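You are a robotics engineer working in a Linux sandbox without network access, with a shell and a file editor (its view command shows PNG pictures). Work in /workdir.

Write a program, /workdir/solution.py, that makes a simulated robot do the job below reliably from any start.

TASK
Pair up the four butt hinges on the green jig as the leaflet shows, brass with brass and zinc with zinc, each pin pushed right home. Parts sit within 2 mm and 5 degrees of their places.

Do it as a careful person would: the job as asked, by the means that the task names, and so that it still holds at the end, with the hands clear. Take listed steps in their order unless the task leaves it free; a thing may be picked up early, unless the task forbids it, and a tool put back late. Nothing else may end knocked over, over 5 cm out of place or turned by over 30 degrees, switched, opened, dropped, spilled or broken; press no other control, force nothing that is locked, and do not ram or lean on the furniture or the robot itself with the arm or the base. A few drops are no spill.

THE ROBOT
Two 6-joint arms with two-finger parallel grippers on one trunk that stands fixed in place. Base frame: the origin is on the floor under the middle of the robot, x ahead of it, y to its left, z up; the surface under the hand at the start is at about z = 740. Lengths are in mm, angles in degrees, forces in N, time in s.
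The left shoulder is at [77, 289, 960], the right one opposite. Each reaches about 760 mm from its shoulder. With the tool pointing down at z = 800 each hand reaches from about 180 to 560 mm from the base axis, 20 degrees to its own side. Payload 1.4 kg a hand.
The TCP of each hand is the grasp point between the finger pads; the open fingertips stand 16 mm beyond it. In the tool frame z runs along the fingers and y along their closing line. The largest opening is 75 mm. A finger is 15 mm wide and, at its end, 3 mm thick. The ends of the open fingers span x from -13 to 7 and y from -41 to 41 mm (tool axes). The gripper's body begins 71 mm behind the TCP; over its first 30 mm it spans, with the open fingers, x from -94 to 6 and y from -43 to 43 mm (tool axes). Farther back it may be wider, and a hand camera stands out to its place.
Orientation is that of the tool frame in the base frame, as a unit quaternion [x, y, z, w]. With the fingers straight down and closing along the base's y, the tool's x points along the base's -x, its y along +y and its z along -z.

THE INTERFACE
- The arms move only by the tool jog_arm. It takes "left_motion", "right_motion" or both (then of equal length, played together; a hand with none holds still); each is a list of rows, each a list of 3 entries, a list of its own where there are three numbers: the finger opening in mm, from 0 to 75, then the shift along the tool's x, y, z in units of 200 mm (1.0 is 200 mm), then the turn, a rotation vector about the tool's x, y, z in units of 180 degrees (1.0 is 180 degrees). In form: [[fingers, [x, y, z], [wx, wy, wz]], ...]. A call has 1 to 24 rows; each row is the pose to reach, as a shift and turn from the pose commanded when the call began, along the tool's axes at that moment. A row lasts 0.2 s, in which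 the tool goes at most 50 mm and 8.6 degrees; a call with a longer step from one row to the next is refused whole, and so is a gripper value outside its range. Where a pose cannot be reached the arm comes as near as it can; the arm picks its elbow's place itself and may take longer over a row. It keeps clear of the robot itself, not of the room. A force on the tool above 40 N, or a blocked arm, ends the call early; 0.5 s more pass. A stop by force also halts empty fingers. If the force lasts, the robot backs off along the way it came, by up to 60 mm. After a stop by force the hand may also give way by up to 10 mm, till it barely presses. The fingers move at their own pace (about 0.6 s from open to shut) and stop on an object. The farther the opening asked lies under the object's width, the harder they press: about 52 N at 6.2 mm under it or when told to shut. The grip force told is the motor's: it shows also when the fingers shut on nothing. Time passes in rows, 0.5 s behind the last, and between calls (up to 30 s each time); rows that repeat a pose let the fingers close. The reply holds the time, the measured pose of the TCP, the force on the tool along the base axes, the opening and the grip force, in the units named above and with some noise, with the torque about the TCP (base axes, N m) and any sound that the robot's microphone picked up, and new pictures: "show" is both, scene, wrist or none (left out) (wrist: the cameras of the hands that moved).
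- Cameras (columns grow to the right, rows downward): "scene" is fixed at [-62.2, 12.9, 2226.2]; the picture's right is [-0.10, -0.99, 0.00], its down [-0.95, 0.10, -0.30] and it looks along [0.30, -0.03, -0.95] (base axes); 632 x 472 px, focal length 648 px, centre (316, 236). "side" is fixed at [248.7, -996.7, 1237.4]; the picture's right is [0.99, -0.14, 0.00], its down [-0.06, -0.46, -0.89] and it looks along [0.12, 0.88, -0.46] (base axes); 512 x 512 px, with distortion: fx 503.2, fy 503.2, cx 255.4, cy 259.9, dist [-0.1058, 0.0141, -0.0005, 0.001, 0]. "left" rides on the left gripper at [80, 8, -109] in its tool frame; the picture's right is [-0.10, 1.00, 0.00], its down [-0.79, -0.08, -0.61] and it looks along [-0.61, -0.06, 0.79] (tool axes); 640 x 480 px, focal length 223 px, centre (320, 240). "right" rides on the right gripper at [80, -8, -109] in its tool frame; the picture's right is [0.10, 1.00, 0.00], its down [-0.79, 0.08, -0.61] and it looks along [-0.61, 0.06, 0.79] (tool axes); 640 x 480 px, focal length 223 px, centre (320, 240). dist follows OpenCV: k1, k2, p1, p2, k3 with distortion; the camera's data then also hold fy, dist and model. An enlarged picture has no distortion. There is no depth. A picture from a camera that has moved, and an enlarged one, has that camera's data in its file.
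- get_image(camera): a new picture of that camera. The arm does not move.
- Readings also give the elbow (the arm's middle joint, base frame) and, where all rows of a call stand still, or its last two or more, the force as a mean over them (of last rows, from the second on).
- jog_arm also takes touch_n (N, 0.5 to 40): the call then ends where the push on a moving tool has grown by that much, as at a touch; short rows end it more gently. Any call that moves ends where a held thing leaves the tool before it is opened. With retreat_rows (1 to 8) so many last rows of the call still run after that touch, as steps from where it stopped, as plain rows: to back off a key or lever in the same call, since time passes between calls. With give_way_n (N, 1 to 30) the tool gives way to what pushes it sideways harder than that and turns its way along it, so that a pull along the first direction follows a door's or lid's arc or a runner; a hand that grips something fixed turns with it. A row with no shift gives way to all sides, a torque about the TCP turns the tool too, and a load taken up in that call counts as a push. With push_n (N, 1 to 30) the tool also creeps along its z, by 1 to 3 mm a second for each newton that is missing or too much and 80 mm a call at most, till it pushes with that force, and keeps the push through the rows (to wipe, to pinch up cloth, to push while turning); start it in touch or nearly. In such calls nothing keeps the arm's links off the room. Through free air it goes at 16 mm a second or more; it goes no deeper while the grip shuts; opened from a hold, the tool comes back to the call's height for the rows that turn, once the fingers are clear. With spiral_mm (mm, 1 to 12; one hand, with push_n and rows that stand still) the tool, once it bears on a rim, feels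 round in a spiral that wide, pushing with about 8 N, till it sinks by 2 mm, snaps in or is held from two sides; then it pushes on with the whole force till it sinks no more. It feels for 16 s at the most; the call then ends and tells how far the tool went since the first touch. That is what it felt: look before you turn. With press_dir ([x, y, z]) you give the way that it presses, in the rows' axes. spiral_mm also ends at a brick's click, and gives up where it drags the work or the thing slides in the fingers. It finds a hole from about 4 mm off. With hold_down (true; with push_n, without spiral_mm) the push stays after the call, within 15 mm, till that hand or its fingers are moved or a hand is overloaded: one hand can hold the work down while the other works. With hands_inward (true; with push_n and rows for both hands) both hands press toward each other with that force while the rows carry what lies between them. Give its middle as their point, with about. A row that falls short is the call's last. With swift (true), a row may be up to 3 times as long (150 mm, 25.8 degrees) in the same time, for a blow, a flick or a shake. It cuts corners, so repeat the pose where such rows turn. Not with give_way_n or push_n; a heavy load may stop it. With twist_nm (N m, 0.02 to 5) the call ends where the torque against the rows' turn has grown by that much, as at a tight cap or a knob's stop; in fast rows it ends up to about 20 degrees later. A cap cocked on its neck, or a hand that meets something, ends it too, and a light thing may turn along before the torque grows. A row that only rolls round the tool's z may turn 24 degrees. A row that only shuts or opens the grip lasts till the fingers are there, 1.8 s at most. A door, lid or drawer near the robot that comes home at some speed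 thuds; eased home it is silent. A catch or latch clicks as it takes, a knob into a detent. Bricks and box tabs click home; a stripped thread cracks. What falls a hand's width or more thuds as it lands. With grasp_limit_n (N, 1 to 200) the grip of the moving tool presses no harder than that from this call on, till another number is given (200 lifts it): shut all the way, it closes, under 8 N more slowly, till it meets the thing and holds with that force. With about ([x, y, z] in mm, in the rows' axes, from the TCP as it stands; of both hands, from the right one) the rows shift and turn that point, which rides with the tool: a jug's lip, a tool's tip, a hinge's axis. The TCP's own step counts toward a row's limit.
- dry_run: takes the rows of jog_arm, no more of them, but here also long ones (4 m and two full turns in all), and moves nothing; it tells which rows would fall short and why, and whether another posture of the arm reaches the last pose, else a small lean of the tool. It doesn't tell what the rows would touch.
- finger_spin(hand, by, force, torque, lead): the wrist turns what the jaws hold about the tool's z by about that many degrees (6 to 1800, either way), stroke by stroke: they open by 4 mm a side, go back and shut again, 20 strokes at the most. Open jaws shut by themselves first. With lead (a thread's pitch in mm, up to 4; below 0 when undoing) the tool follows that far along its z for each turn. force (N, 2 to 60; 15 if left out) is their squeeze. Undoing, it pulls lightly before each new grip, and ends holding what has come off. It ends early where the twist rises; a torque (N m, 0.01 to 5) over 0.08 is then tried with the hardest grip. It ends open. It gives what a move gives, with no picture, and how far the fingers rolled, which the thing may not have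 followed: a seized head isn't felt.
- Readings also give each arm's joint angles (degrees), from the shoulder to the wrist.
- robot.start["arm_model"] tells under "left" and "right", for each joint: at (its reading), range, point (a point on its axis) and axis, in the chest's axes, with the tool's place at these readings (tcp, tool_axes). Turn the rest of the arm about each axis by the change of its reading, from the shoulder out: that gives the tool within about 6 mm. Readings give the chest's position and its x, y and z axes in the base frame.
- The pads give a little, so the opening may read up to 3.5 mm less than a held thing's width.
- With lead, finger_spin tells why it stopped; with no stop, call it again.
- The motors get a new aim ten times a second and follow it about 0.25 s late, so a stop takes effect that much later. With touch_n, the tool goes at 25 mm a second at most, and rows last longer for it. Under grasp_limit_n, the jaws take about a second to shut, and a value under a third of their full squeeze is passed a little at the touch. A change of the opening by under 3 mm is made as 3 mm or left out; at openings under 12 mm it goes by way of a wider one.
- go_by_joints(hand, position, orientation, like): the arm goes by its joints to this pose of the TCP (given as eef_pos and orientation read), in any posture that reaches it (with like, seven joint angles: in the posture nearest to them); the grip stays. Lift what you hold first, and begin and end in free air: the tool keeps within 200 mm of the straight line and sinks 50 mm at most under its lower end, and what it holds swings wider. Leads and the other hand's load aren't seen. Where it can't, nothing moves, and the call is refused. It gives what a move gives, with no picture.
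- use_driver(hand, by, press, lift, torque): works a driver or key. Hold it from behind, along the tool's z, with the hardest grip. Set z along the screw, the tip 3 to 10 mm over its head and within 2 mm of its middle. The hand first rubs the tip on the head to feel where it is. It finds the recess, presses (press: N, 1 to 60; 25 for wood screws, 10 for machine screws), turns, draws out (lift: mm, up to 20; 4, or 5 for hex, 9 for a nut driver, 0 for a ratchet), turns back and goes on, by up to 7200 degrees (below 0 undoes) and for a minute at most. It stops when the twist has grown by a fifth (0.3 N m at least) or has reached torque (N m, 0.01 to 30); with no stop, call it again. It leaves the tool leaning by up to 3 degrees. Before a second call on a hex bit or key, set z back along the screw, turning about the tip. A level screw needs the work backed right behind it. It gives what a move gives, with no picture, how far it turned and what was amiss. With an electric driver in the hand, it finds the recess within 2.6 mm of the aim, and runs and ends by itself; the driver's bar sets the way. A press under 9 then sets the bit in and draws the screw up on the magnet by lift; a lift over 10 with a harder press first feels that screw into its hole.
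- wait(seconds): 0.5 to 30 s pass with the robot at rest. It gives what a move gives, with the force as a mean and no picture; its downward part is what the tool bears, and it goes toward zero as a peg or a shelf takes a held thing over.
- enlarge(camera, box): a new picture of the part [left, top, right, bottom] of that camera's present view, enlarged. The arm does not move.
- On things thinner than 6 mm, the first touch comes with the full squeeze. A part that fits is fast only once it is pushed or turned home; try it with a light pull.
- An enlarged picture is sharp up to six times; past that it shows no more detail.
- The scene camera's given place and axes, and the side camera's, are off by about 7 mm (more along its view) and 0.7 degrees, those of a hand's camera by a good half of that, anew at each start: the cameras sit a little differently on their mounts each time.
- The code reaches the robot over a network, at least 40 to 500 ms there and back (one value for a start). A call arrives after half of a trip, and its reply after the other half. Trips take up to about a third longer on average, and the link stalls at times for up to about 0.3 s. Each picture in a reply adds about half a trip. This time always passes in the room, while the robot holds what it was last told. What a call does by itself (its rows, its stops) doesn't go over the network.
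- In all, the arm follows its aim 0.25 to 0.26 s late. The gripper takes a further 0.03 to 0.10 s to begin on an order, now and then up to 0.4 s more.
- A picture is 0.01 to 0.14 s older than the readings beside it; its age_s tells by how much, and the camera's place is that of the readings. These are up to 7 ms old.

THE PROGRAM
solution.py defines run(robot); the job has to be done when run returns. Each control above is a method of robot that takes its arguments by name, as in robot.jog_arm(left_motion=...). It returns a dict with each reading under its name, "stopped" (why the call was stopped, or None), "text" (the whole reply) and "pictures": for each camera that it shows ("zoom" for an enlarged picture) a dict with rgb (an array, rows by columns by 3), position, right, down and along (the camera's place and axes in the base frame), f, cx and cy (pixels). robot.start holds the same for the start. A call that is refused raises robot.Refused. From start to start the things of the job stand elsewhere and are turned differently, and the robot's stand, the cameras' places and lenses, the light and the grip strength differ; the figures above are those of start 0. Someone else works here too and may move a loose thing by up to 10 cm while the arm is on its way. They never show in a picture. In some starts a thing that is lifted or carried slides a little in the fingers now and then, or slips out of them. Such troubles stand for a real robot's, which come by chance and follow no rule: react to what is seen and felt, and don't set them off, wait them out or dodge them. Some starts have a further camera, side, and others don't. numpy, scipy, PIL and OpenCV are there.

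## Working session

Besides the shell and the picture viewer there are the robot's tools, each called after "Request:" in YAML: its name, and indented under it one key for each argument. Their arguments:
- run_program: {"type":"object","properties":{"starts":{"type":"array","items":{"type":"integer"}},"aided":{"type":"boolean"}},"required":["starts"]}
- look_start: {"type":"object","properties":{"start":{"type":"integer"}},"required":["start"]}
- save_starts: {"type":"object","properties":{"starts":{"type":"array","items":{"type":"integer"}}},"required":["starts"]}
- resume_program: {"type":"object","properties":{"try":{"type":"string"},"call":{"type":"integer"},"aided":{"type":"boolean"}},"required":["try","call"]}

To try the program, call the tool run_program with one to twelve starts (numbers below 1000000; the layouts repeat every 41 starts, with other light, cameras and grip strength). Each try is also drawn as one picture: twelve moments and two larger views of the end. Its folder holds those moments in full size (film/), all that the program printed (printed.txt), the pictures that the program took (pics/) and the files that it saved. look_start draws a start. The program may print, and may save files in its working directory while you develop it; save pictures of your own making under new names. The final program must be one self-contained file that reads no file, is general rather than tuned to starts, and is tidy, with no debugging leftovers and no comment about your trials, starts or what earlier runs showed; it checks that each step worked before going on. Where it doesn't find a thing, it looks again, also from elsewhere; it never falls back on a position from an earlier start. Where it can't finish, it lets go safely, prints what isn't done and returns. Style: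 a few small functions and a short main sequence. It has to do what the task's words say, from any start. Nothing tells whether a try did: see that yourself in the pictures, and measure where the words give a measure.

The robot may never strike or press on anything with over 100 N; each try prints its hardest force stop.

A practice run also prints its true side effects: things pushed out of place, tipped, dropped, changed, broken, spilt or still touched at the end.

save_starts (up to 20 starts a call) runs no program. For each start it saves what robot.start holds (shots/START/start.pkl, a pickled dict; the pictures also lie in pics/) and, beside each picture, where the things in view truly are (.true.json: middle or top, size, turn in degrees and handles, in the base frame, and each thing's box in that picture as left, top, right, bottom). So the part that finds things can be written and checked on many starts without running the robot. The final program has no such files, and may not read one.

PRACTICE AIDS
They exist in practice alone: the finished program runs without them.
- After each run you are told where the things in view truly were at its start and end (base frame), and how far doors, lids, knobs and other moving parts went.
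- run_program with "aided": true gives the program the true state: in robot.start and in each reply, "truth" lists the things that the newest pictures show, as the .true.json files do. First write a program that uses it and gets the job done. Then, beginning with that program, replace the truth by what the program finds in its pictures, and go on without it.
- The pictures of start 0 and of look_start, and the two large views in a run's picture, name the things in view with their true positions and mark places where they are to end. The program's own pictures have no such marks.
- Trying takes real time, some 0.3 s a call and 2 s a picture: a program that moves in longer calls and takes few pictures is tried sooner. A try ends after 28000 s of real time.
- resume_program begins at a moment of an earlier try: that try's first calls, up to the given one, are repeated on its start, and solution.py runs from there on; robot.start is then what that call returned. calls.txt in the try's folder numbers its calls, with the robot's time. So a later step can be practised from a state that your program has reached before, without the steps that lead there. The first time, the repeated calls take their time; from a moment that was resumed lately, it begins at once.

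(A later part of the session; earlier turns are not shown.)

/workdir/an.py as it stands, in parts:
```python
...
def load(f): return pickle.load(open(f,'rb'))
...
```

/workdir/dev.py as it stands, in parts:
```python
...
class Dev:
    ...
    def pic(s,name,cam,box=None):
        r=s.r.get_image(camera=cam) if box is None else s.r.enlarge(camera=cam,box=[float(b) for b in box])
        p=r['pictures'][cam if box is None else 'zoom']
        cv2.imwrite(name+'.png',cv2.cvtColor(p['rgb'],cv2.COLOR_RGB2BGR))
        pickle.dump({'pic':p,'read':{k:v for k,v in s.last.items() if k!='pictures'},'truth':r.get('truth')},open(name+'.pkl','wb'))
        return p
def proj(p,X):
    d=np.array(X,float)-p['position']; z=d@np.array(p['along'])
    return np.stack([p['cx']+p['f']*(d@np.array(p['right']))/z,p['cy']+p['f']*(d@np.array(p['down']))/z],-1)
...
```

View /workdir/m.png

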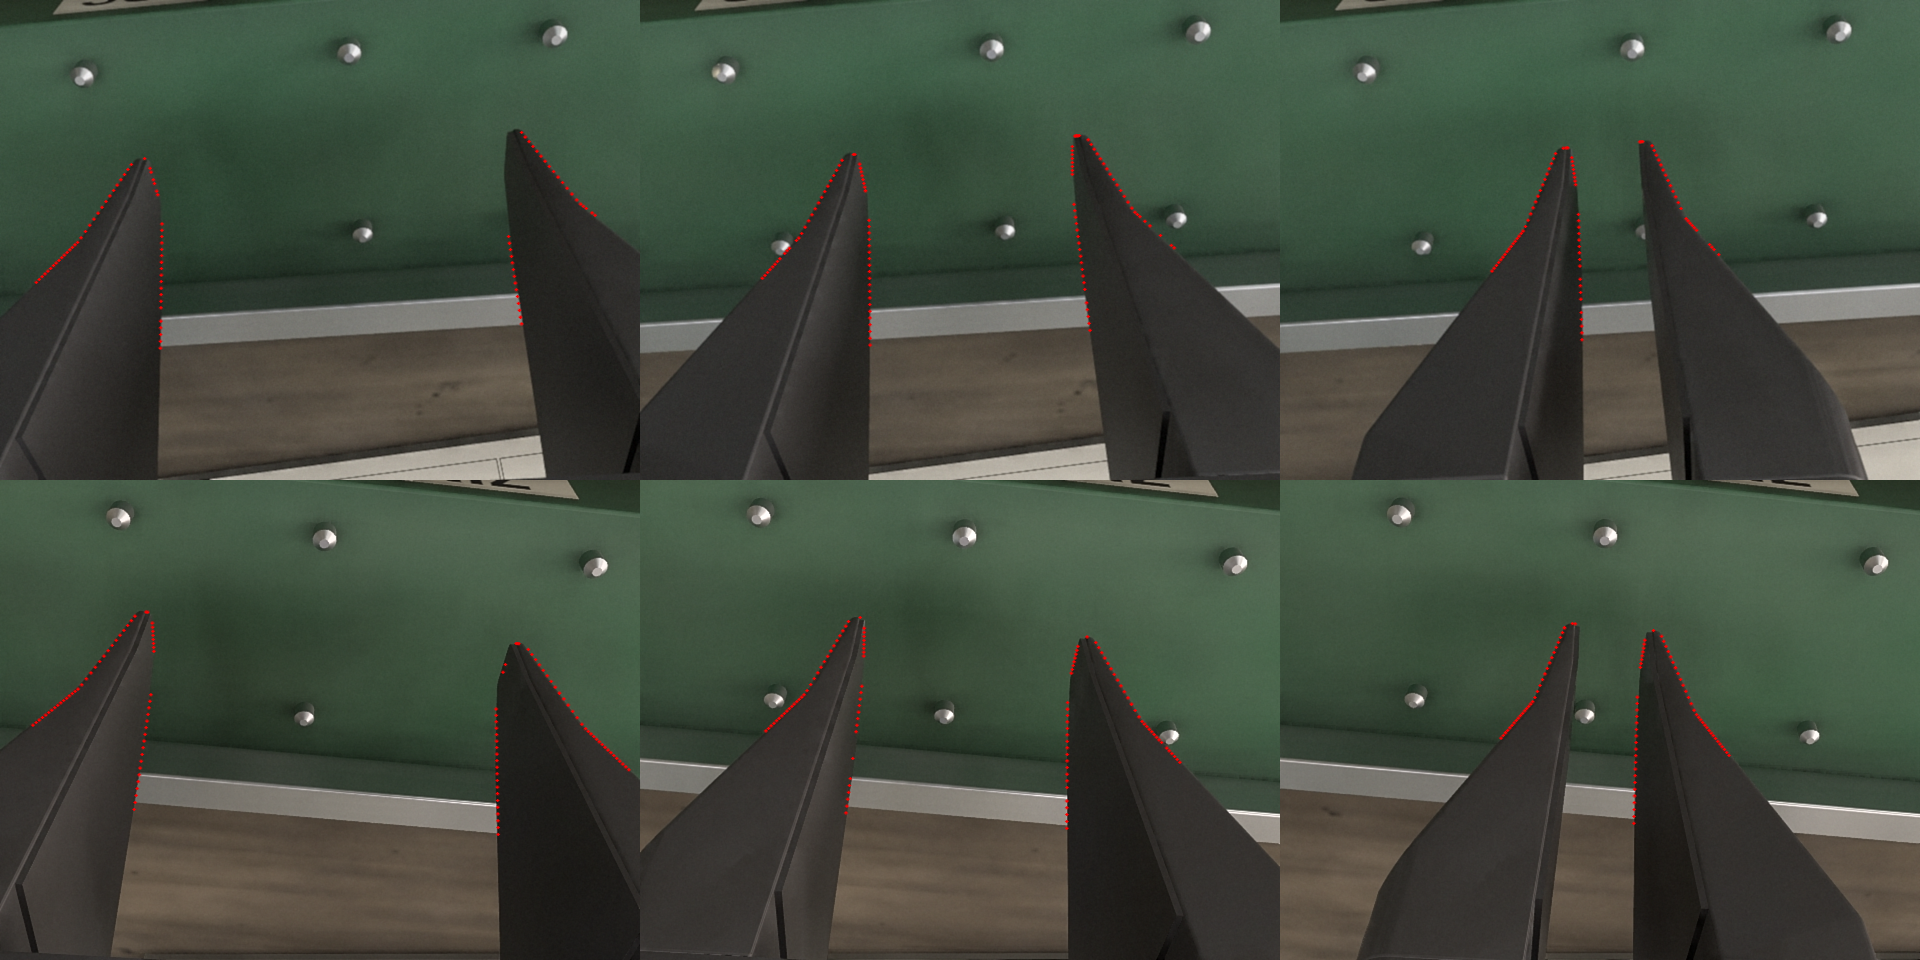

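```bash
cd /workdir
mkdir -p parts; cat > parts/a_geometry.py <<'E'
"""Pair four butt hinges on the jig: two-knuckle leaves, one-knuckle leaves, then pins.

The parts are found in the scene camera's picture. Near them, models of their edges are fitted to
the hand camera's pictures, and the hand is steered by what it sees, not by the arm's readings.

Lengths are in mm, angles in degrees, and a pose is a 4x4 matrix. A leaf's frame, like the jig's,
has x along the hinge's axis (away from the robot) and its origin under the middle of that axis.
A pin's frame has x toward its tip and its origin on the axis, at the head's shoulder.
"""
from itertools import product

import cv2
import numpy as np
from numpy.linalg import inv, norm
from scipy.spatial import ConvexHull
from scipy.spatial.transform import Rotation

TABLE = 740.0            # height of the bench
JIG_HEIGHT = 30.0
STATION_PITCH = 106.4
PEG_HEIGHT = 5.6
HALF_LENGTH = 38.0       # of a leaf
PLATE = 2.8              # thickness of a leaf
KNUCKLE = 7.2            # radius of a knuckle, and height of the hinge's axis
PIN_LENGTH = 75.0        # from the shoulder to the tip
PIN_HEAD = 15.6
REST_HEIGHT = 26.0       # of a pin's axis on its rest
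FINGERTIP = 16.0         # how far the fingers stand beyond the TCP
HOLES = {"two": [(26, 36.1), (-26, 36.1), (0, 25.1)], "one": [(26, -25.1), (-26, -25.1), (0, -36.1)]}
KNUCKLES = {"two": [(13.0, 38.0), (-38.0, -13.0)], "one": [(-12.5, 12.5)]}


class Trouble(Exception):
    """A step did not work."""


# ---------------------------------------------------------------- poses

def frame(x=0.0, y=0.0, z=0.0, yaw=0.0, pitch=0.0, roll=0.0):
    return rigid(Rotation.from_euler("ZYX", [yaw, pitch, roll], degrees=True).as_matrix(), (x, y, z))


def rigid(rotation, position):
    pose = np.eye(4)
    pose[:3, :3], pose[:3, 3] = rotation, position
    return pose


def spin(vector):
    """The rotation matrix of a rotation vector in radians."""
    return Rotation.from_rotvec(vector).as_matrix()


def turn_of(pose):
    return Rotation.from_matrix(pose[..., :3, :3]).as_rotvec(degrees=True)


def yaw_of(pose):
    return np.degrees(np.arctan2(pose[1, 0], pose[0, 0]))


def apply(pose, points):
    return np.asarray(points, float) @ pose[:3, :3].T + pose[:3, 3]


def apart(a, b):
    """The distance between two poses, seen from above."""
    return norm(a[:2, 3] - b[:2, 3])


# ---------------------------------------------------------------- shapes

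def line(a, b, step=2.0, face=(0, 0, 0)):
    """Edge samples: rows of point, tangent and the normal of a face that has to be in view."""
    a, b = np.array(a, float), np.array(b, float)
    count = max(2, int(norm(b - a) / step))
    points = a + (np.arange(count)[:, None] + 0.5) / count * (b - a)
    return np.hstack([points, np.tile(np.r_[(b - a) / norm(b - a), face], (count, 1))])


def ring(centre, radius, axis, count, face=(0, 0)):
    """Edge samples of a circle about a frame's axis; face has an axial and a radial part."""
    along, u, v = np.roll(np.eye(3), -axis, 0)
    angle = np.arange(count)[:, None] * 2 * np.pi / count
    out = np.cos(angle) * u + np.sin(angle) * v
    return np.hstack([centre + radius * out, np.cross(along, out), face[0] * along + face[1] * out])


def hull(points):
    """A convex solid, as its planes."""
    return np.unique(ConvexHull(points).equations.round(4), axis=0)


def block(*spans):
    return hull(list(product(*spans)))


def barrel(x0, x1, z, radius):
    return hull(np.vstack([ring((x, 0, z), radius, 0, 16)[:, :3] for x in (x0, x1)]))


class Shape:
    """Sharp edges, cylinders (whose outline depends on the view) and solids that hide them."""

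    def __init__(self, edges=(), rods=(), solids=()):
        self.edges, self.rods, self.solids = np.vstack([np.zeros((0, 9)), *edges]), list(rods), list(solids)

    def __add__(self, other):
        return Shape([self.edges, other.edges], self.rods + other.rods, self.solids + other.solids)

    def at(self, pose):
        edges = (self.edges.reshape(-1, 3) @ pose[:3, :3].T).reshape(-1, 9)
        edges[:, :3] += pose[:3, 3]
        rods = [(apply(pose, a), apply(pose, b), radius) for a, b, radius in self.rods]
        return Shape([edges], rods, [planes @ inv(pose) for planes in self.solids])

    def contains(self, points, margin=0.0):
        inside = [(points @ p[:, :3].T + p[:, 3] < margin).all(-1) for p in self.solids]
        return np.any([np.zeros(points.shape[:-1], bool)] + inside, 0)

    def hides(self, points, eye, margin):
        hidden = np.zeros(len(points), bool)
        for planes in self.solids:
            near, far = (p @ planes[:, :3].T + planes[:, 3] - margin for p in (eye, points))
            cut = near / np.where(near == far, 1e-9, near - far)
            enter = np.where(near > 0, np.where(far < 0, cut, 2), 0).max(1)
            hidden |= enter < np.where((near <= 0) & (far > 0), cut, 1).min(1)
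        return hidden

    def outline(self, eye):
        """The edge samples that can be seen from the eye."""
        edges = [self.edges]
        for a, b, radius in self.rods:
            along = np.subtract(b, a) / norm(np.subtract(b, a))
            toward = eye - a - along * (along @ (eye - a))
            cos = min(radius / norm(toward), 1.0)
            for sin in (np.sqrt(1 - cos ** 2), -np.sqrt(1 - cos ** 2)):
                side = radius / norm(toward) * (cos * toward + sin * np.cross(along, toward))
                edges.append(line(a + side, b + side))
        edges = np.vstack(edges)
        edges = edges[((eye - edges[:, :3]) * edges[:, 6:]).sum(1) >= 0]
        return edges[~self.hides(edges[:, :3], eye, -0.3)]


def leaf_shape(kind):
    side = 1 if kind == "two" else -1
    inner, outer, top, end = 8.5 * side, 46.1 * side, PLATE - 0.6, HALF_LENGTH
    edges = [line((1 - end, outer, top), (end - 1, outer, top))]
    edges += [line((x, inner + side, top), (x, outer - side, top)) for x in (-end, end)]
    for x0, x1 in KNUCKLES["one" if kind == "two" else "two"]:
        edges.append(line((x0 + 1, inner, top), (x1 - 1, inner, top)))
    for x, y in HOLES[kind]:
        edges += [ring((x, y, PLATE), 4.0, 2, 20), ring((x, y, PLATE - 1.45), 2.7, 2, 16, (0.7, -0.72))]
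    rods, solids = [], [block((-end, end), (inner, outer), (0, PLATE - 1.3))]
    for x0, x1 in KNUCKLES[kind]:
        rods.append(((x0 + 1, 0, KNUCKLE), (x1 - 1, 0, KNUCKLE), KNUCKLE + 0.1))
        solids.append(barrel(x0 + 0.7, x1 - 0.7, KNUCKLE, KNUCKLE))
        for x, out in ((x0, -1), (x1, 1)):
            edges += [ring((x - 0.7 * out, 0, KNUCKLE), KNUCKLE + 0.1, 0, 24, (0, 1)),
                      ring((x, 0, KNUCKLE), KNUCKLE - 0.6, 0, 24, (out, 0))]
    return Shape(edges, rods, solids)


def pin_shape():
    edges = [ring((-PIN_HEAD, 0, 0), 4.0, 0, 20), ring((-12.5, 0, 0), 7.0, 0, 32),
             ring((0, 0, 0), 7.0, 0, 32), ring((PIN_LENGTH - 0.4, 0, 0), 2.3, 0, 16, (1, 1))]
    rods = [((-12.5, 0, 0), (0, 0, 0), 7.0), ((1, 0, 0), (70, 0, 0), 4.0)]
    return Shape(edges, rods, [barrel(-PIN_HEAD, 0, 0, 4), barrel(-12.5, 0, 0, 7), barrel(0, 70, 0, 4)])


def station(number):
    """A hinge's place in the jig's frame, counted from the left."""
    return frame(y=(1.5 - number) * STATION_PITCH)


def jig_shape():
    front, fence, back, top, end = -38.0, 42.4, 53.9, 13.2, 212.7
    edges = [line((x, -end, z), (x, end, z), 4) for x, z in ((front, 0), (fence, top), (back, top))]
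    for y in (-end, end):
        edges += [line((front, y, 0), (fence, y, 0)), line((fence, y, top), (back, y, top))]
    for number, (x, y) in product(range(4), HOLES["two"][:2] + HOLES["one"][:2]):
        y += station(number)[1, 3]
        edges += [ring((x, y, 3.9), 2.6, 2, 20, (0.7, 0.7)), ring((x, y, PEG_HEIGHT), 1.07, 2, 8)]
    solids = [block((front, back), (-end, end), (-JIG_HEIGHT, 0)), block((fence, back), (-end, end), (0, top))]
    return Shape(edges, (), solids)


def finger_shape(gap):
    """Both fingers and the gripper's body, in the tool's frame."""
    edges, solids = [], [block((-94, 12), (-50, 50), (-110, -56))]
    for side in (1, -1):
        def at(x, thickness, z):
            return x, side * (gap / 2 + thickness), z
        edges += [line(at(6, 2.8, 15), at(6, 7.4, -10.9), 1.5), line(at(6, 7.4, -10.9), at(6, 12.1, -22), 1.5),
                  line(at(6, 0.4, 16), at(6, 1.6, 16), 0.3), line(at(4, 0, 16), at(-4, 0, 16), 1),
                  line(at(-9.2, 0, 14), at(-27.3, 0.7, -8), 1.5)]
        root = [at(6, 0, -58), at(-75, 0, -58), at(-27, 0, -9), at(6, 0, -11), at(6, 7.4, -11)]
        solids += [hull(root + [at(6, 26, -58), at(6, 25, -48), at(-70, 8, -58)]),
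                   hull(root[2:] + [at(x, thickness, 16) for x in (6, -7) for thickness in (0, 2.7)])]
    return Shape(edges, (), solids)


SHAPES = {"two": leaf_shape("two"), "one": leaf_shape("one"), "pin": pin_shape()}
JIG = jig_shape()
NOTHING = Shape()
E
cat > parts/b_vision.py <<'E'


# ---------------------------------------------------------------- seeing

LOOSE = (10, 10, 10, 5, 5, 5)        # how far a fit may stray from its guess: mm along, degrees about x, y, z
FLAT = (10, 10, 0.1, 0.1, 0.1, 5)
SHIFTED = (10, 10, 10, 0.01, 0.01, 0.01)


def camera_pose(picture):
    axes = np.array([picture["right"], picture["down"], picture["along"]]).T
    return rigid(Rotation.from_matrix(axes).as_matrix(), picture["position"])


def lens_of(picture):
    f = picture["f"]
    return np.array([[f, 0, picture["cx"] - 0.5], [0, f, picture["cy"] - 0.5], [0, 0, 1]])


def project(lens, points):
    return points[:, :2] / np.maximum(points[:, 2:], 1) * lens[0, 0] + lens[:2, 2]


def slopes(image):
    return cv2.Sobel(image, -1, 1, 0) / 8, cv2.Sobel(image, -1, 0, 1) / 8


class View:
    """A picture, with the pose of its camera and what is known to stand in the way."""

    def __init__(self, picture, pose, screen=NOTHING):
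        self.rgb, self.lens, self.pose, self.screen = picture["rgb"], lens_of(picture), pose, screen
        self.image = cv2.GaussianBlur(16 * np.sqrt(self.rgb.astype(np.float32) + 10), (0, 0), 0.9)
        self.slopes = slopes(self.image)

    def pixels(self, pose, points):
        return project(self.lens, apply(inv(self.pose) @ pose, points))

    def visible(self, shape, pose, screen):
        """The shape's edge samples that this picture should show."""
        edges = shape.outline((inv(pose) @ self.pose)[:3, 3])
        pixels = self.pixels(pose, edges[:, :3])
        edges = edges[((pixels > 2) & (pixels < np.array(self.rgb.shape[1::-1]) - 3)).all(1)]
        return edges[~(self.screen + screen).hides(apply(pose, edges[:, :3]), self.pose[:3, 3], 0.8)]

    def nearest_edges(self, pose, edges, reach):
        """For each sample: the picture's edge within reach (pixels), its normal and its weight."""
        pixels = self.pixels(pose, edges[:, :3])
        along = self.pixels(pose, edges[:, :3] + 0.1 * edges[:, 3:6]) - pixels
        along /= norm(along, axis=1, keepdims=True) + 1e-9
        normal = along[:, ::-1] * (-1, 1)
        steps = np.arange(-reach, reach + 0.01, 0.5)
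        grid = (pixels[:, None] + steps[:, None] * normal[:, None]).astype(np.float32)
        slope = np.stack([cv2.remap(s, grid, None, cv2.INTER_CUBIC) for s in self.slopes], -1)
        across, lengthwise = (norm(np.einsum("nsck,nk->nsc", slope, d), axis=2) for d in (normal, along))
        before, here, after = across[:, :-2], across[:, 1:-1], across[:, 2:]
        peak = (here >= before) & (here > after) & (here > 2 * lengthwise[:, 1:-1]) & (here > 1.5)
        strength = peak * here / (here + 5)
        best = np.arange(len(edges)), (strength * np.exp(-2 * (steps[1:-1] / reach) ** 2)).argmax(1)
        fine = 0.25 * (before - after)[best] / np.minimum((before - 2 * here + after)[best], -1e-6)
        offset = steps[1:-1][best[1]] + np.clip(fine, -0.5, 0.5)
        return pixels + offset[:, None] * normal, normal, strength[best]

    def fit(self, shape, guess, stray=LOOSE, screen=NOTHING, reaches=(4, 3, 2, 1.5, 1, 0.8, 0.8)):
        """The pose that lays the shape on the picture's edges, and the share of its edges found."""
        pose, stiffness = guess, np.r_[np.ones(3), np.full(3, 57.3)] / stray
        for reach in reaches:
            edges = self.visible(shape, pose, screen)
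            if len(edges) < 20:
                return guess, 0.0
            points = edges[:, :3]
            scale = self.lens[0, 0] / np.median(apply(inv(self.pose) @ pose, points)[:, 2])
            reach = max(reach * scale, 2.5)
            found, normal, strength = self.nearest_edges(pose, edges, reach)
            for _ in range(4):
                seen = inv(self.pose) @ pose
                near = apply(seen, points)
                miss = ((project(self.lens, near) - found) * normal).sum(1)
                pull = np.c_[normal, -(normal * near[:, :2]).sum(1) / near[:, 2]]
                pull = (pull * self.lens[0, 0] / near[:, 2:]) @ seen[:3, :3]
                slope = np.c_[pull, np.cross(points, pull)]
                weighted = slope.T * strength / ((reach / 4) ** 2 + miss ** 2) / 4
                moved = inv(guess) @ pose
                drift = np.r_[moved[:3, 3], np.radians(turn_of(moved))]
                step = -np.linalg.solve(weighted @ slope + np.diag(stiffness ** 2),
                                        weighted @ miss + stiffness ** 2 * drift)
                pose = pose @ rigid(spin(step[3:]), step[:3])
        return pose, float(np.mean((strength > 0) * np.exp(-(miss / 1.2) ** 2)))

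    def directions(self, plane, half, cell):
        """The picture's edge directions (as doubled angles) on a square of a frame's x-y plane."""
        to_plane = np.array([[cell / 2, 0, -half], [0, cell / 2, -half], [0, 0, 0], [0, 0, 1]])
        size = 2 * int(2 * half / cell) + 1
        flat = cv2.warpPerspective(self.image, self.lens @ (inv(self.pose) @ plane)[:3] @ to_plane, (size, size),
                                   flags=cv2.INTER_LINEAR | cv2.WARP_INVERSE_MAP, borderMode=cv2.BORDER_REPLICATE)
        dx, dy = slopes(cv2.pyrDown(flat))
        field = np.dstack([(dx * dx - dy * dy).sum(2), (2 * dx * dy).sum(2)])
        return cv2.GaussianBlur(field / ((dx * dx + dy * dy).sum(2)[..., None] + 16), (0, 0), 0.8)

    def search(self, shape, guess, span, yaws, count, screen=NOTHING, cell=1.0):
        """The likeliest poses of a shape, shifted by up to span and turned in its own x-y plane."""
        eye = (inv(guess) @ self.pose)[:3, 3]
        shadows = []
        for yaw in yaws:
            turned = shape.at(frame(yaw=yaw))
            edges = turned.outline(eye) if span > 60 else self.visible(turned, guess, screen)
            ends = np.stack([edges[:, :3], edges[:, :3] + 0.1 * edges[:, 3:6]])
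            ends = (eye + (ends - eye) * eye[2] / (eye[2] - ends[..., 2:]))[..., :2]
            shadows.append((ends[0] / cell, 2 * np.arctan2(*(ends[1] - ends[0]).T[::-1]) + np.pi))
        size = int(max(np.abs(points).max(initial=0) for points, _ in shadows)) + 2
        shifts = int(span / cell)
        field = self.directions(guess, (shifts + size) * cell, cell)
        scores = []
        for points, angle in shadows:
            template = np.zeros((2 * size + 1, 2 * size + 1, 2), np.float32)
            np.add.at(template, tuple(np.rint(points + size).astype(int).T[::-1]), np.c_[np.cos(angle), np.sin(angle)])
            scores.append(cv2.matchTemplate(field, template, cv2.TM_CCORR) / max(len(points), 20))
        best, which, poses = np.max(scores, 0), np.argmax(scores, 0), []
        for _ in range(count):
            row, column = np.unravel_index(best.argmax(), best.shape)
            poses.append(guess @ frame((column - shifts) * cell, (row - shifts) * cell, yaw=yaws[which[row, column]]))
            cv2.circle(best, (int(column), int(row)), int(max(3, span / 30) / cell), -1, -1)
        return poses

    def find(self, shape, guess, span, yaws=(0,), stray=LOOSE, screen=NOTHING):
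        """The best fit near a guess, and its score."""
        starts = self.search(shape, guess, span, yaws, 3, screen) + [guess]
        return max((self.fit(shape, start, stray, screen) for start in starts), key=lambda result: result[1])

    def metal(self, kind, pose):
        """Tell brass from zinc by the colour of a part."""
        side = 1 if kind == "two" else -1
        spots = [(x, 0, 4) for x in range(-10, 60, 4)] if kind == "pin" else [
            (x, side * y, PLATE) for x in range(-32, 33, 8) for y in (14, 30, 42)]
        grid = self.pixels(pose, spots).astype(np.float32)[None]
        red, _, blue = np.median(cv2.remap(self.rgb, grid, None, cv2.INTER_LINEAR)[0], 0)
        self.tint = (red - blue) / (red + blue + 1)
        return "brass" if red - blue > 0.2 * (red + blue) else "zinc"


def enlarged(robot, camera, pose, points):
    """An enlarged picture round some points, from a camera that stands at this pose."""
    whole = robot.start["pictures"][camera]
    size = np.array(whole["rgb"].shape[1::-1], float)
    pixels = np.clip(project(lens_of(whole), apply(inv(pose), points)), 0, size)
    half = size / 2 * np.clip((np.ptp(pixels, axis=0) / size).max(), 1 / 6, 0.99)
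    centre = np.clip((pixels.min(0) + pixels.max(0)) / 2, half, size - half)
    box = [int(round(value)) for value in (*(centre - half), *(centre + half))]
    return robot.enlarge(camera=camera, box=box)["pictures"]["zoom"]


def patch(pose, dx, dy):
    """The corners of a rectangle round a pose."""
    return apply(pose, list(product((-dx, dx), (-dy, dy), (0,))))


def overview(robot, pose, dx, dy):
    camera = camera_pose(robot.start["pictures"]["scene"])
    return View(enlarged(robot, "scene", camera, patch(pose, dx, dy)), camera)
E
cat > parts/c_arm.py <<'E'


# ---------------------------------------------------------------- moving

JOINTS = [0, 1, 3, 4, 5, 6]                                   # the readings that belong to real joints
STIFFNESS = np.array([80, 80, 80, 15, 10, 10]) * 1000.0       # N mm per radian
FRICTION = np.radians([0.4, -0.9, 0.8, 0.6, 0.6, 0.6])        # how far each joint's aim leads before it slips
MARGIN = np.radians([[5, -5], [8, -5], [24, -8], [5, -8], [15, -15], [8, -8]])
DOWN = frame(pitch=180)                                       # fingers down, closing along y


class Arm:
    """One arm. Its poses are the readings, corrected by the errors that its camera has seen."""

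    def __init__(self, robot, side):
        self.robot, self.side, self.sign = robot, side, 1 if side == "left" else -1
        model, chest = robot.start["arm_model"][side], np.array(robot.start["chest position"])
        self.zero, self.limits = (np.radians(model[key])[JOINTS] for key in ("at", "range"))
        self.axes, self.pivots = np.array(model["axis"])[JOINTS], np.array(model["point"])[JOINTS] + chest
        self.axes /= norm(self.axes, axis=1, keepdims=True)
        self.tool = rigid(Rotation.from_matrix(np.array(model["tool_axes"]).T).as_matrix(), model["tcp"] + chest)
        self.twist = np.zeros(3)        # how far the wrist's joints truly stand from their readings
        self.opening = 75.0
        self.read(robot.start)
        self.mount = inv(self.pose) @ camera_pose(robot.start["pictures"][side])
        self.aim = self.joints

    def forward(self, joints):
        """The tool's poses and Jacobians for rows of joint angles."""
        joints = np.atleast_2d(joints)
        pose, axes, pivots = np.tile(np.eye(4), (len(joints), 1, 1)), [], []
        for axis, pivot, angle in zip(self.axes, self.pivots, (joints - self.zero).T):
            axes.append(pose[:, :3, :3] @ axis)
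            pivots.append(pose[:, :3, :3] @ pivot + pose[:, :3, 3])
            step = np.tile(np.eye(4), (len(joints), 1, 1))
            step[:, :3, :3] = spin(angle[:, None] * axis)
            step[:, :3, 3] = pivot - step[:, :3, :3] @ pivot
            pose = pose @ step
        pose = pose @ self.tool
        return pose, np.concatenate([np.cross(axes, pose[:, :3, 3] - pivots), axes], 2).transpose(1, 2, 0)

    def corrected(self, poses, jacobians):
        poses = poses.copy()
        poses[:, :3, :3] = spin(jacobians[:, 3:, 3:] @ self.twist) @ poses[:, :3, :3]
        return poses

    def solve(self, goals, correct=True):
        """Joint angles for some poses, and which of the poses are within easy reach."""
        goals = np.reshape(goals, (-1, 4, 4))
        joints = np.tile(np.radians([0, 40, 85, 50, 90, 0]), (len(goals), 1))
        for _ in range(18):
            poses, jacobians = self.forward(joints)
            poses = self.corrected(poses, jacobians) if correct else poses
            turn = turn_of(goals[:, :3, :3] @ poses[:, :3, :3].transpose(0, 2, 1))
            miss = np.c_[goals[:, :3, 3] - poses[:, :3, 3], np.radians(turn)]
            step = np.linalg.solve(jacobians + 1e-6 * np.eye(6), miss[..., None])[..., 0]
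            joints += step / np.maximum(1, np.abs(step).max(1, keepdims=True) / 0.5)
            joints[:, :5] = np.clip(joints[:, :5], *self.limits[:5].T)
            joints[:, 5] = (joints[:, 5] + np.pi) % (2 * np.pi) - np.pi
        low, high = (self.limits + MARGIN).T
        return joints, (norm(miss, axis=1) < 0.1) & ((joints > low) & (joints < high)).all(1)

    def read(self, reply):
        self.reply = reply
        read = rigid(Rotation.from_quat(reply[self.side + "_orientation"]).as_matrix(), reply[self.side + "_eef_pos"])
        self.gap = reply[self.side + "_finger_gap"]
        self.joints = self.solve(read, correct=False)[0][0]
        self.pose = self.corrected(read[None], self.forward(self.joints)[1])[0]

    def true_up(self, turn):
        """Take in that the hand truly stands turned by this much; return the change of its pose."""
        before = self.pose
        self.twist += np.linalg.solve(self.forward(self.joints)[1][0, 3:, 3:], turn)
        self.read(self.reply)
        return self.pose @ inv(before)

    def play(self, path, **options):
        """Send the aim through some uncorrected poses; False if the arm was stopped."""
        start = self.forward(self.aim)[0][0]
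        for first in range(0, len(path), 24):
            steps = inv(start) @ path[first:first + 24]
            rows = [[self.opening, list(step[:3, 3] / 200), list(turn_of(step) / 180)] for step in steps]
            self.read(self.robot.jog_arm(**{self.side + "_motion": rows}, **options))
            if self.reply["stopped"]:
                self.aim = self.joints
                return False
            start = start @ steps[-1]
        return True

    def move(self, goal, speed=40.0, force=(0, 0, 0), shake=0.0):
        """Go straight to a pose, at up to speed mm a row, and bear on what is there with a force.

        A dying shake at the end frees the joints from their friction, and lets parts slip home.
        """
        end = self.solve(goal)[0][0]
        end = end + self.forward(end)[1][0, :3].T @ force / STIFFNESS
        ends = self.forward([self.aim, end])[0][:, :3, 3]
        count = int(max(norm(ends[1] - ends[0]) / speed, np.degrees(norm(end - self.aim)) / 6)) + 1
        share = np.arange(1, count + 1)[:, None] / count
        path = self.forward(self.aim + share * (end - self.aim))[0]
        path[:, :3, 3] = ends[0] + share * (ends[1] - ends[0])
        if shake:
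            swing = np.linspace(2 * shake, 0, 13) * (-1) ** np.arange(13)
            path = np.concatenate([path, self.forward(end + swing[:, None] * FRICTION)[0]])
        if not self.play(path):
            return False
        self.aim = end + (0.8 * (self.joints - end) if shake and not any(force) else 0)
        return True

    def rise(self, height, speed=15.0):
        self.move(frame(z=max(0.0, height - self.pose[2, 3])) @ self.pose, speed)

    def grip(self, opening):
        self.opening = float(opening)
        self.play(self.forward([self.aim] * 3)[0])

    def park(self):
        self.rise(TABLE + 130, 30)
        self.move(frame(150, 560 * self.sign, TABLE + 200, yaw=65 * self.sign) @ DOWN)

    def look(self, points):
        camera = self.pose @ self.mount
        return View(enlarged(self.robot, self.side, camera, points), camera, finger_shape(self.gap).at(self.pose))
E
cat > build.sh <<'E'
cd /workdir; cat parts/*.py > core.py
E
sh build.sh; cat > solution.py <<'E'
import sys,pickle; sys.path.insert(0,'/workdir')
from core import *
def run(robot):
    A=[Arm(robot,s) for s in('left','right')]
    for a in A: a.park()
    cam=camera_pose(robot.start['pictures']['scene']); out={'start':robot.start}
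    for n,c,dx,dy in(('jig',(490,0),150,340),('left',(480,290),290,330),('right',(480,-290),290,330)):
        out[n]=enlarged(robot,'scene',cam,patch(frame(*c,TABLE),dx,dy))
    pickle.dump(out,open('survey.pkl','wb'))
E
python3 - <<'E'
from core import *
import pickle,time
class R: start=pickle.load(open('shots/0/start.pkl','rb'))
for s in('left','right'):
    a=Arm(R,s); print(np.degrees(a.joints).round(1),R.start[s+'_joint angles'])
    t=time.time()
    for g in (frame(150,560*a.sign,940,yaw=65*a.sign)@DOWN,frame(400,100*a.sign,780,yaw=-100*a.sign)@DOWN,frame(400,300*a.sign,780,yaw=170)@DOWN,frame(685,300*a.sign,780,pitch=-40)@DOWN,frame(685,300*a.sign,780,pitch=-35)@DOWN,frame(550,-27*a.sign,790,pitch=-25)@DOWN):
        q,ok=a.solve(g); print(np.degrees(q).round(0),ok)
    print(time.time()-t)
E
```

```text
[33.2 19.6 83.3 77.1 90.6 33.1] [33.2, 19.5, 0.0, 83.4, 77.0, 90.5, 33.1]
[[-70.  11. 102.  67.  90.  -5.]] [ True]
[[ 36.  43.  93.  44.  90. -64.]] [ True]
[[ -1.  23. 127.  30.  90. 169.]] [False]
[[-0. 67. 54. 20. 90. -0.]] [ True]
[[-0. 74. 38. 34. 90. -0.]] [ True]
[[ 35.  80.  17.  62. 104.  33.]] [False]
0.022686243057250977
[23.4  3.  95.5 81.2 89.5 23.5] [23.4, 3.0, 0.0, 95.5, 81.3, 89.5, 23.5]
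[[-70.  11. 102.  67.  90.  -5.]] [ True]
[[ 36.  43.  93.  44.  90. -64.]] [ True]
[[   2.   23.  127.   30.   90. -168.]] [False]
[[ 0. 67. 54. 20. 90.  0.]] [ True]
[[ 0. 74. 38. 34. 90.  0.]] [ True]
[[ 35.  80.  18.  61. 104.  33.]] [False]
0.02259349822998047
```

```bash
cd /workdir; ls; cat build.sh; cat solution.py; nproc; free -g
```

```text
__pycache__
an.py
build.sh
c1.py
c2.py
c3.py
c4.py
core.py
dev.py
fitcal.py
m.png
m2.png
mont.py
parts
pics
runs
shots
solution.py
start0
cd /workdir; cat parts/*.py > core.py
import sys,pickle; sys.path.insert(0,'/workdir')
from core import *
def run(robot):
    A=[Arm(robot,s) for s in('left','right')]
    for a in A: a.park()
    cam=camera_pose(robot.start['pictures']['scene']); out={'start':robot.start}
    for n,c,dx,dy in(('jig',(490,0),150,340),('left',(480,290),290,330),('right',(480,-290),290,330)):
        out[n]=enlarged(robot,'scene',cam,patch(frame(*c,TABLE),dx,dy))
    pickle.dump(out,open('survey.pkl','wb'))
2
               total        used        free      shared  buff/cache   available
Mem:               3           0           3           0           0           3
Swap:              0           0           0
```

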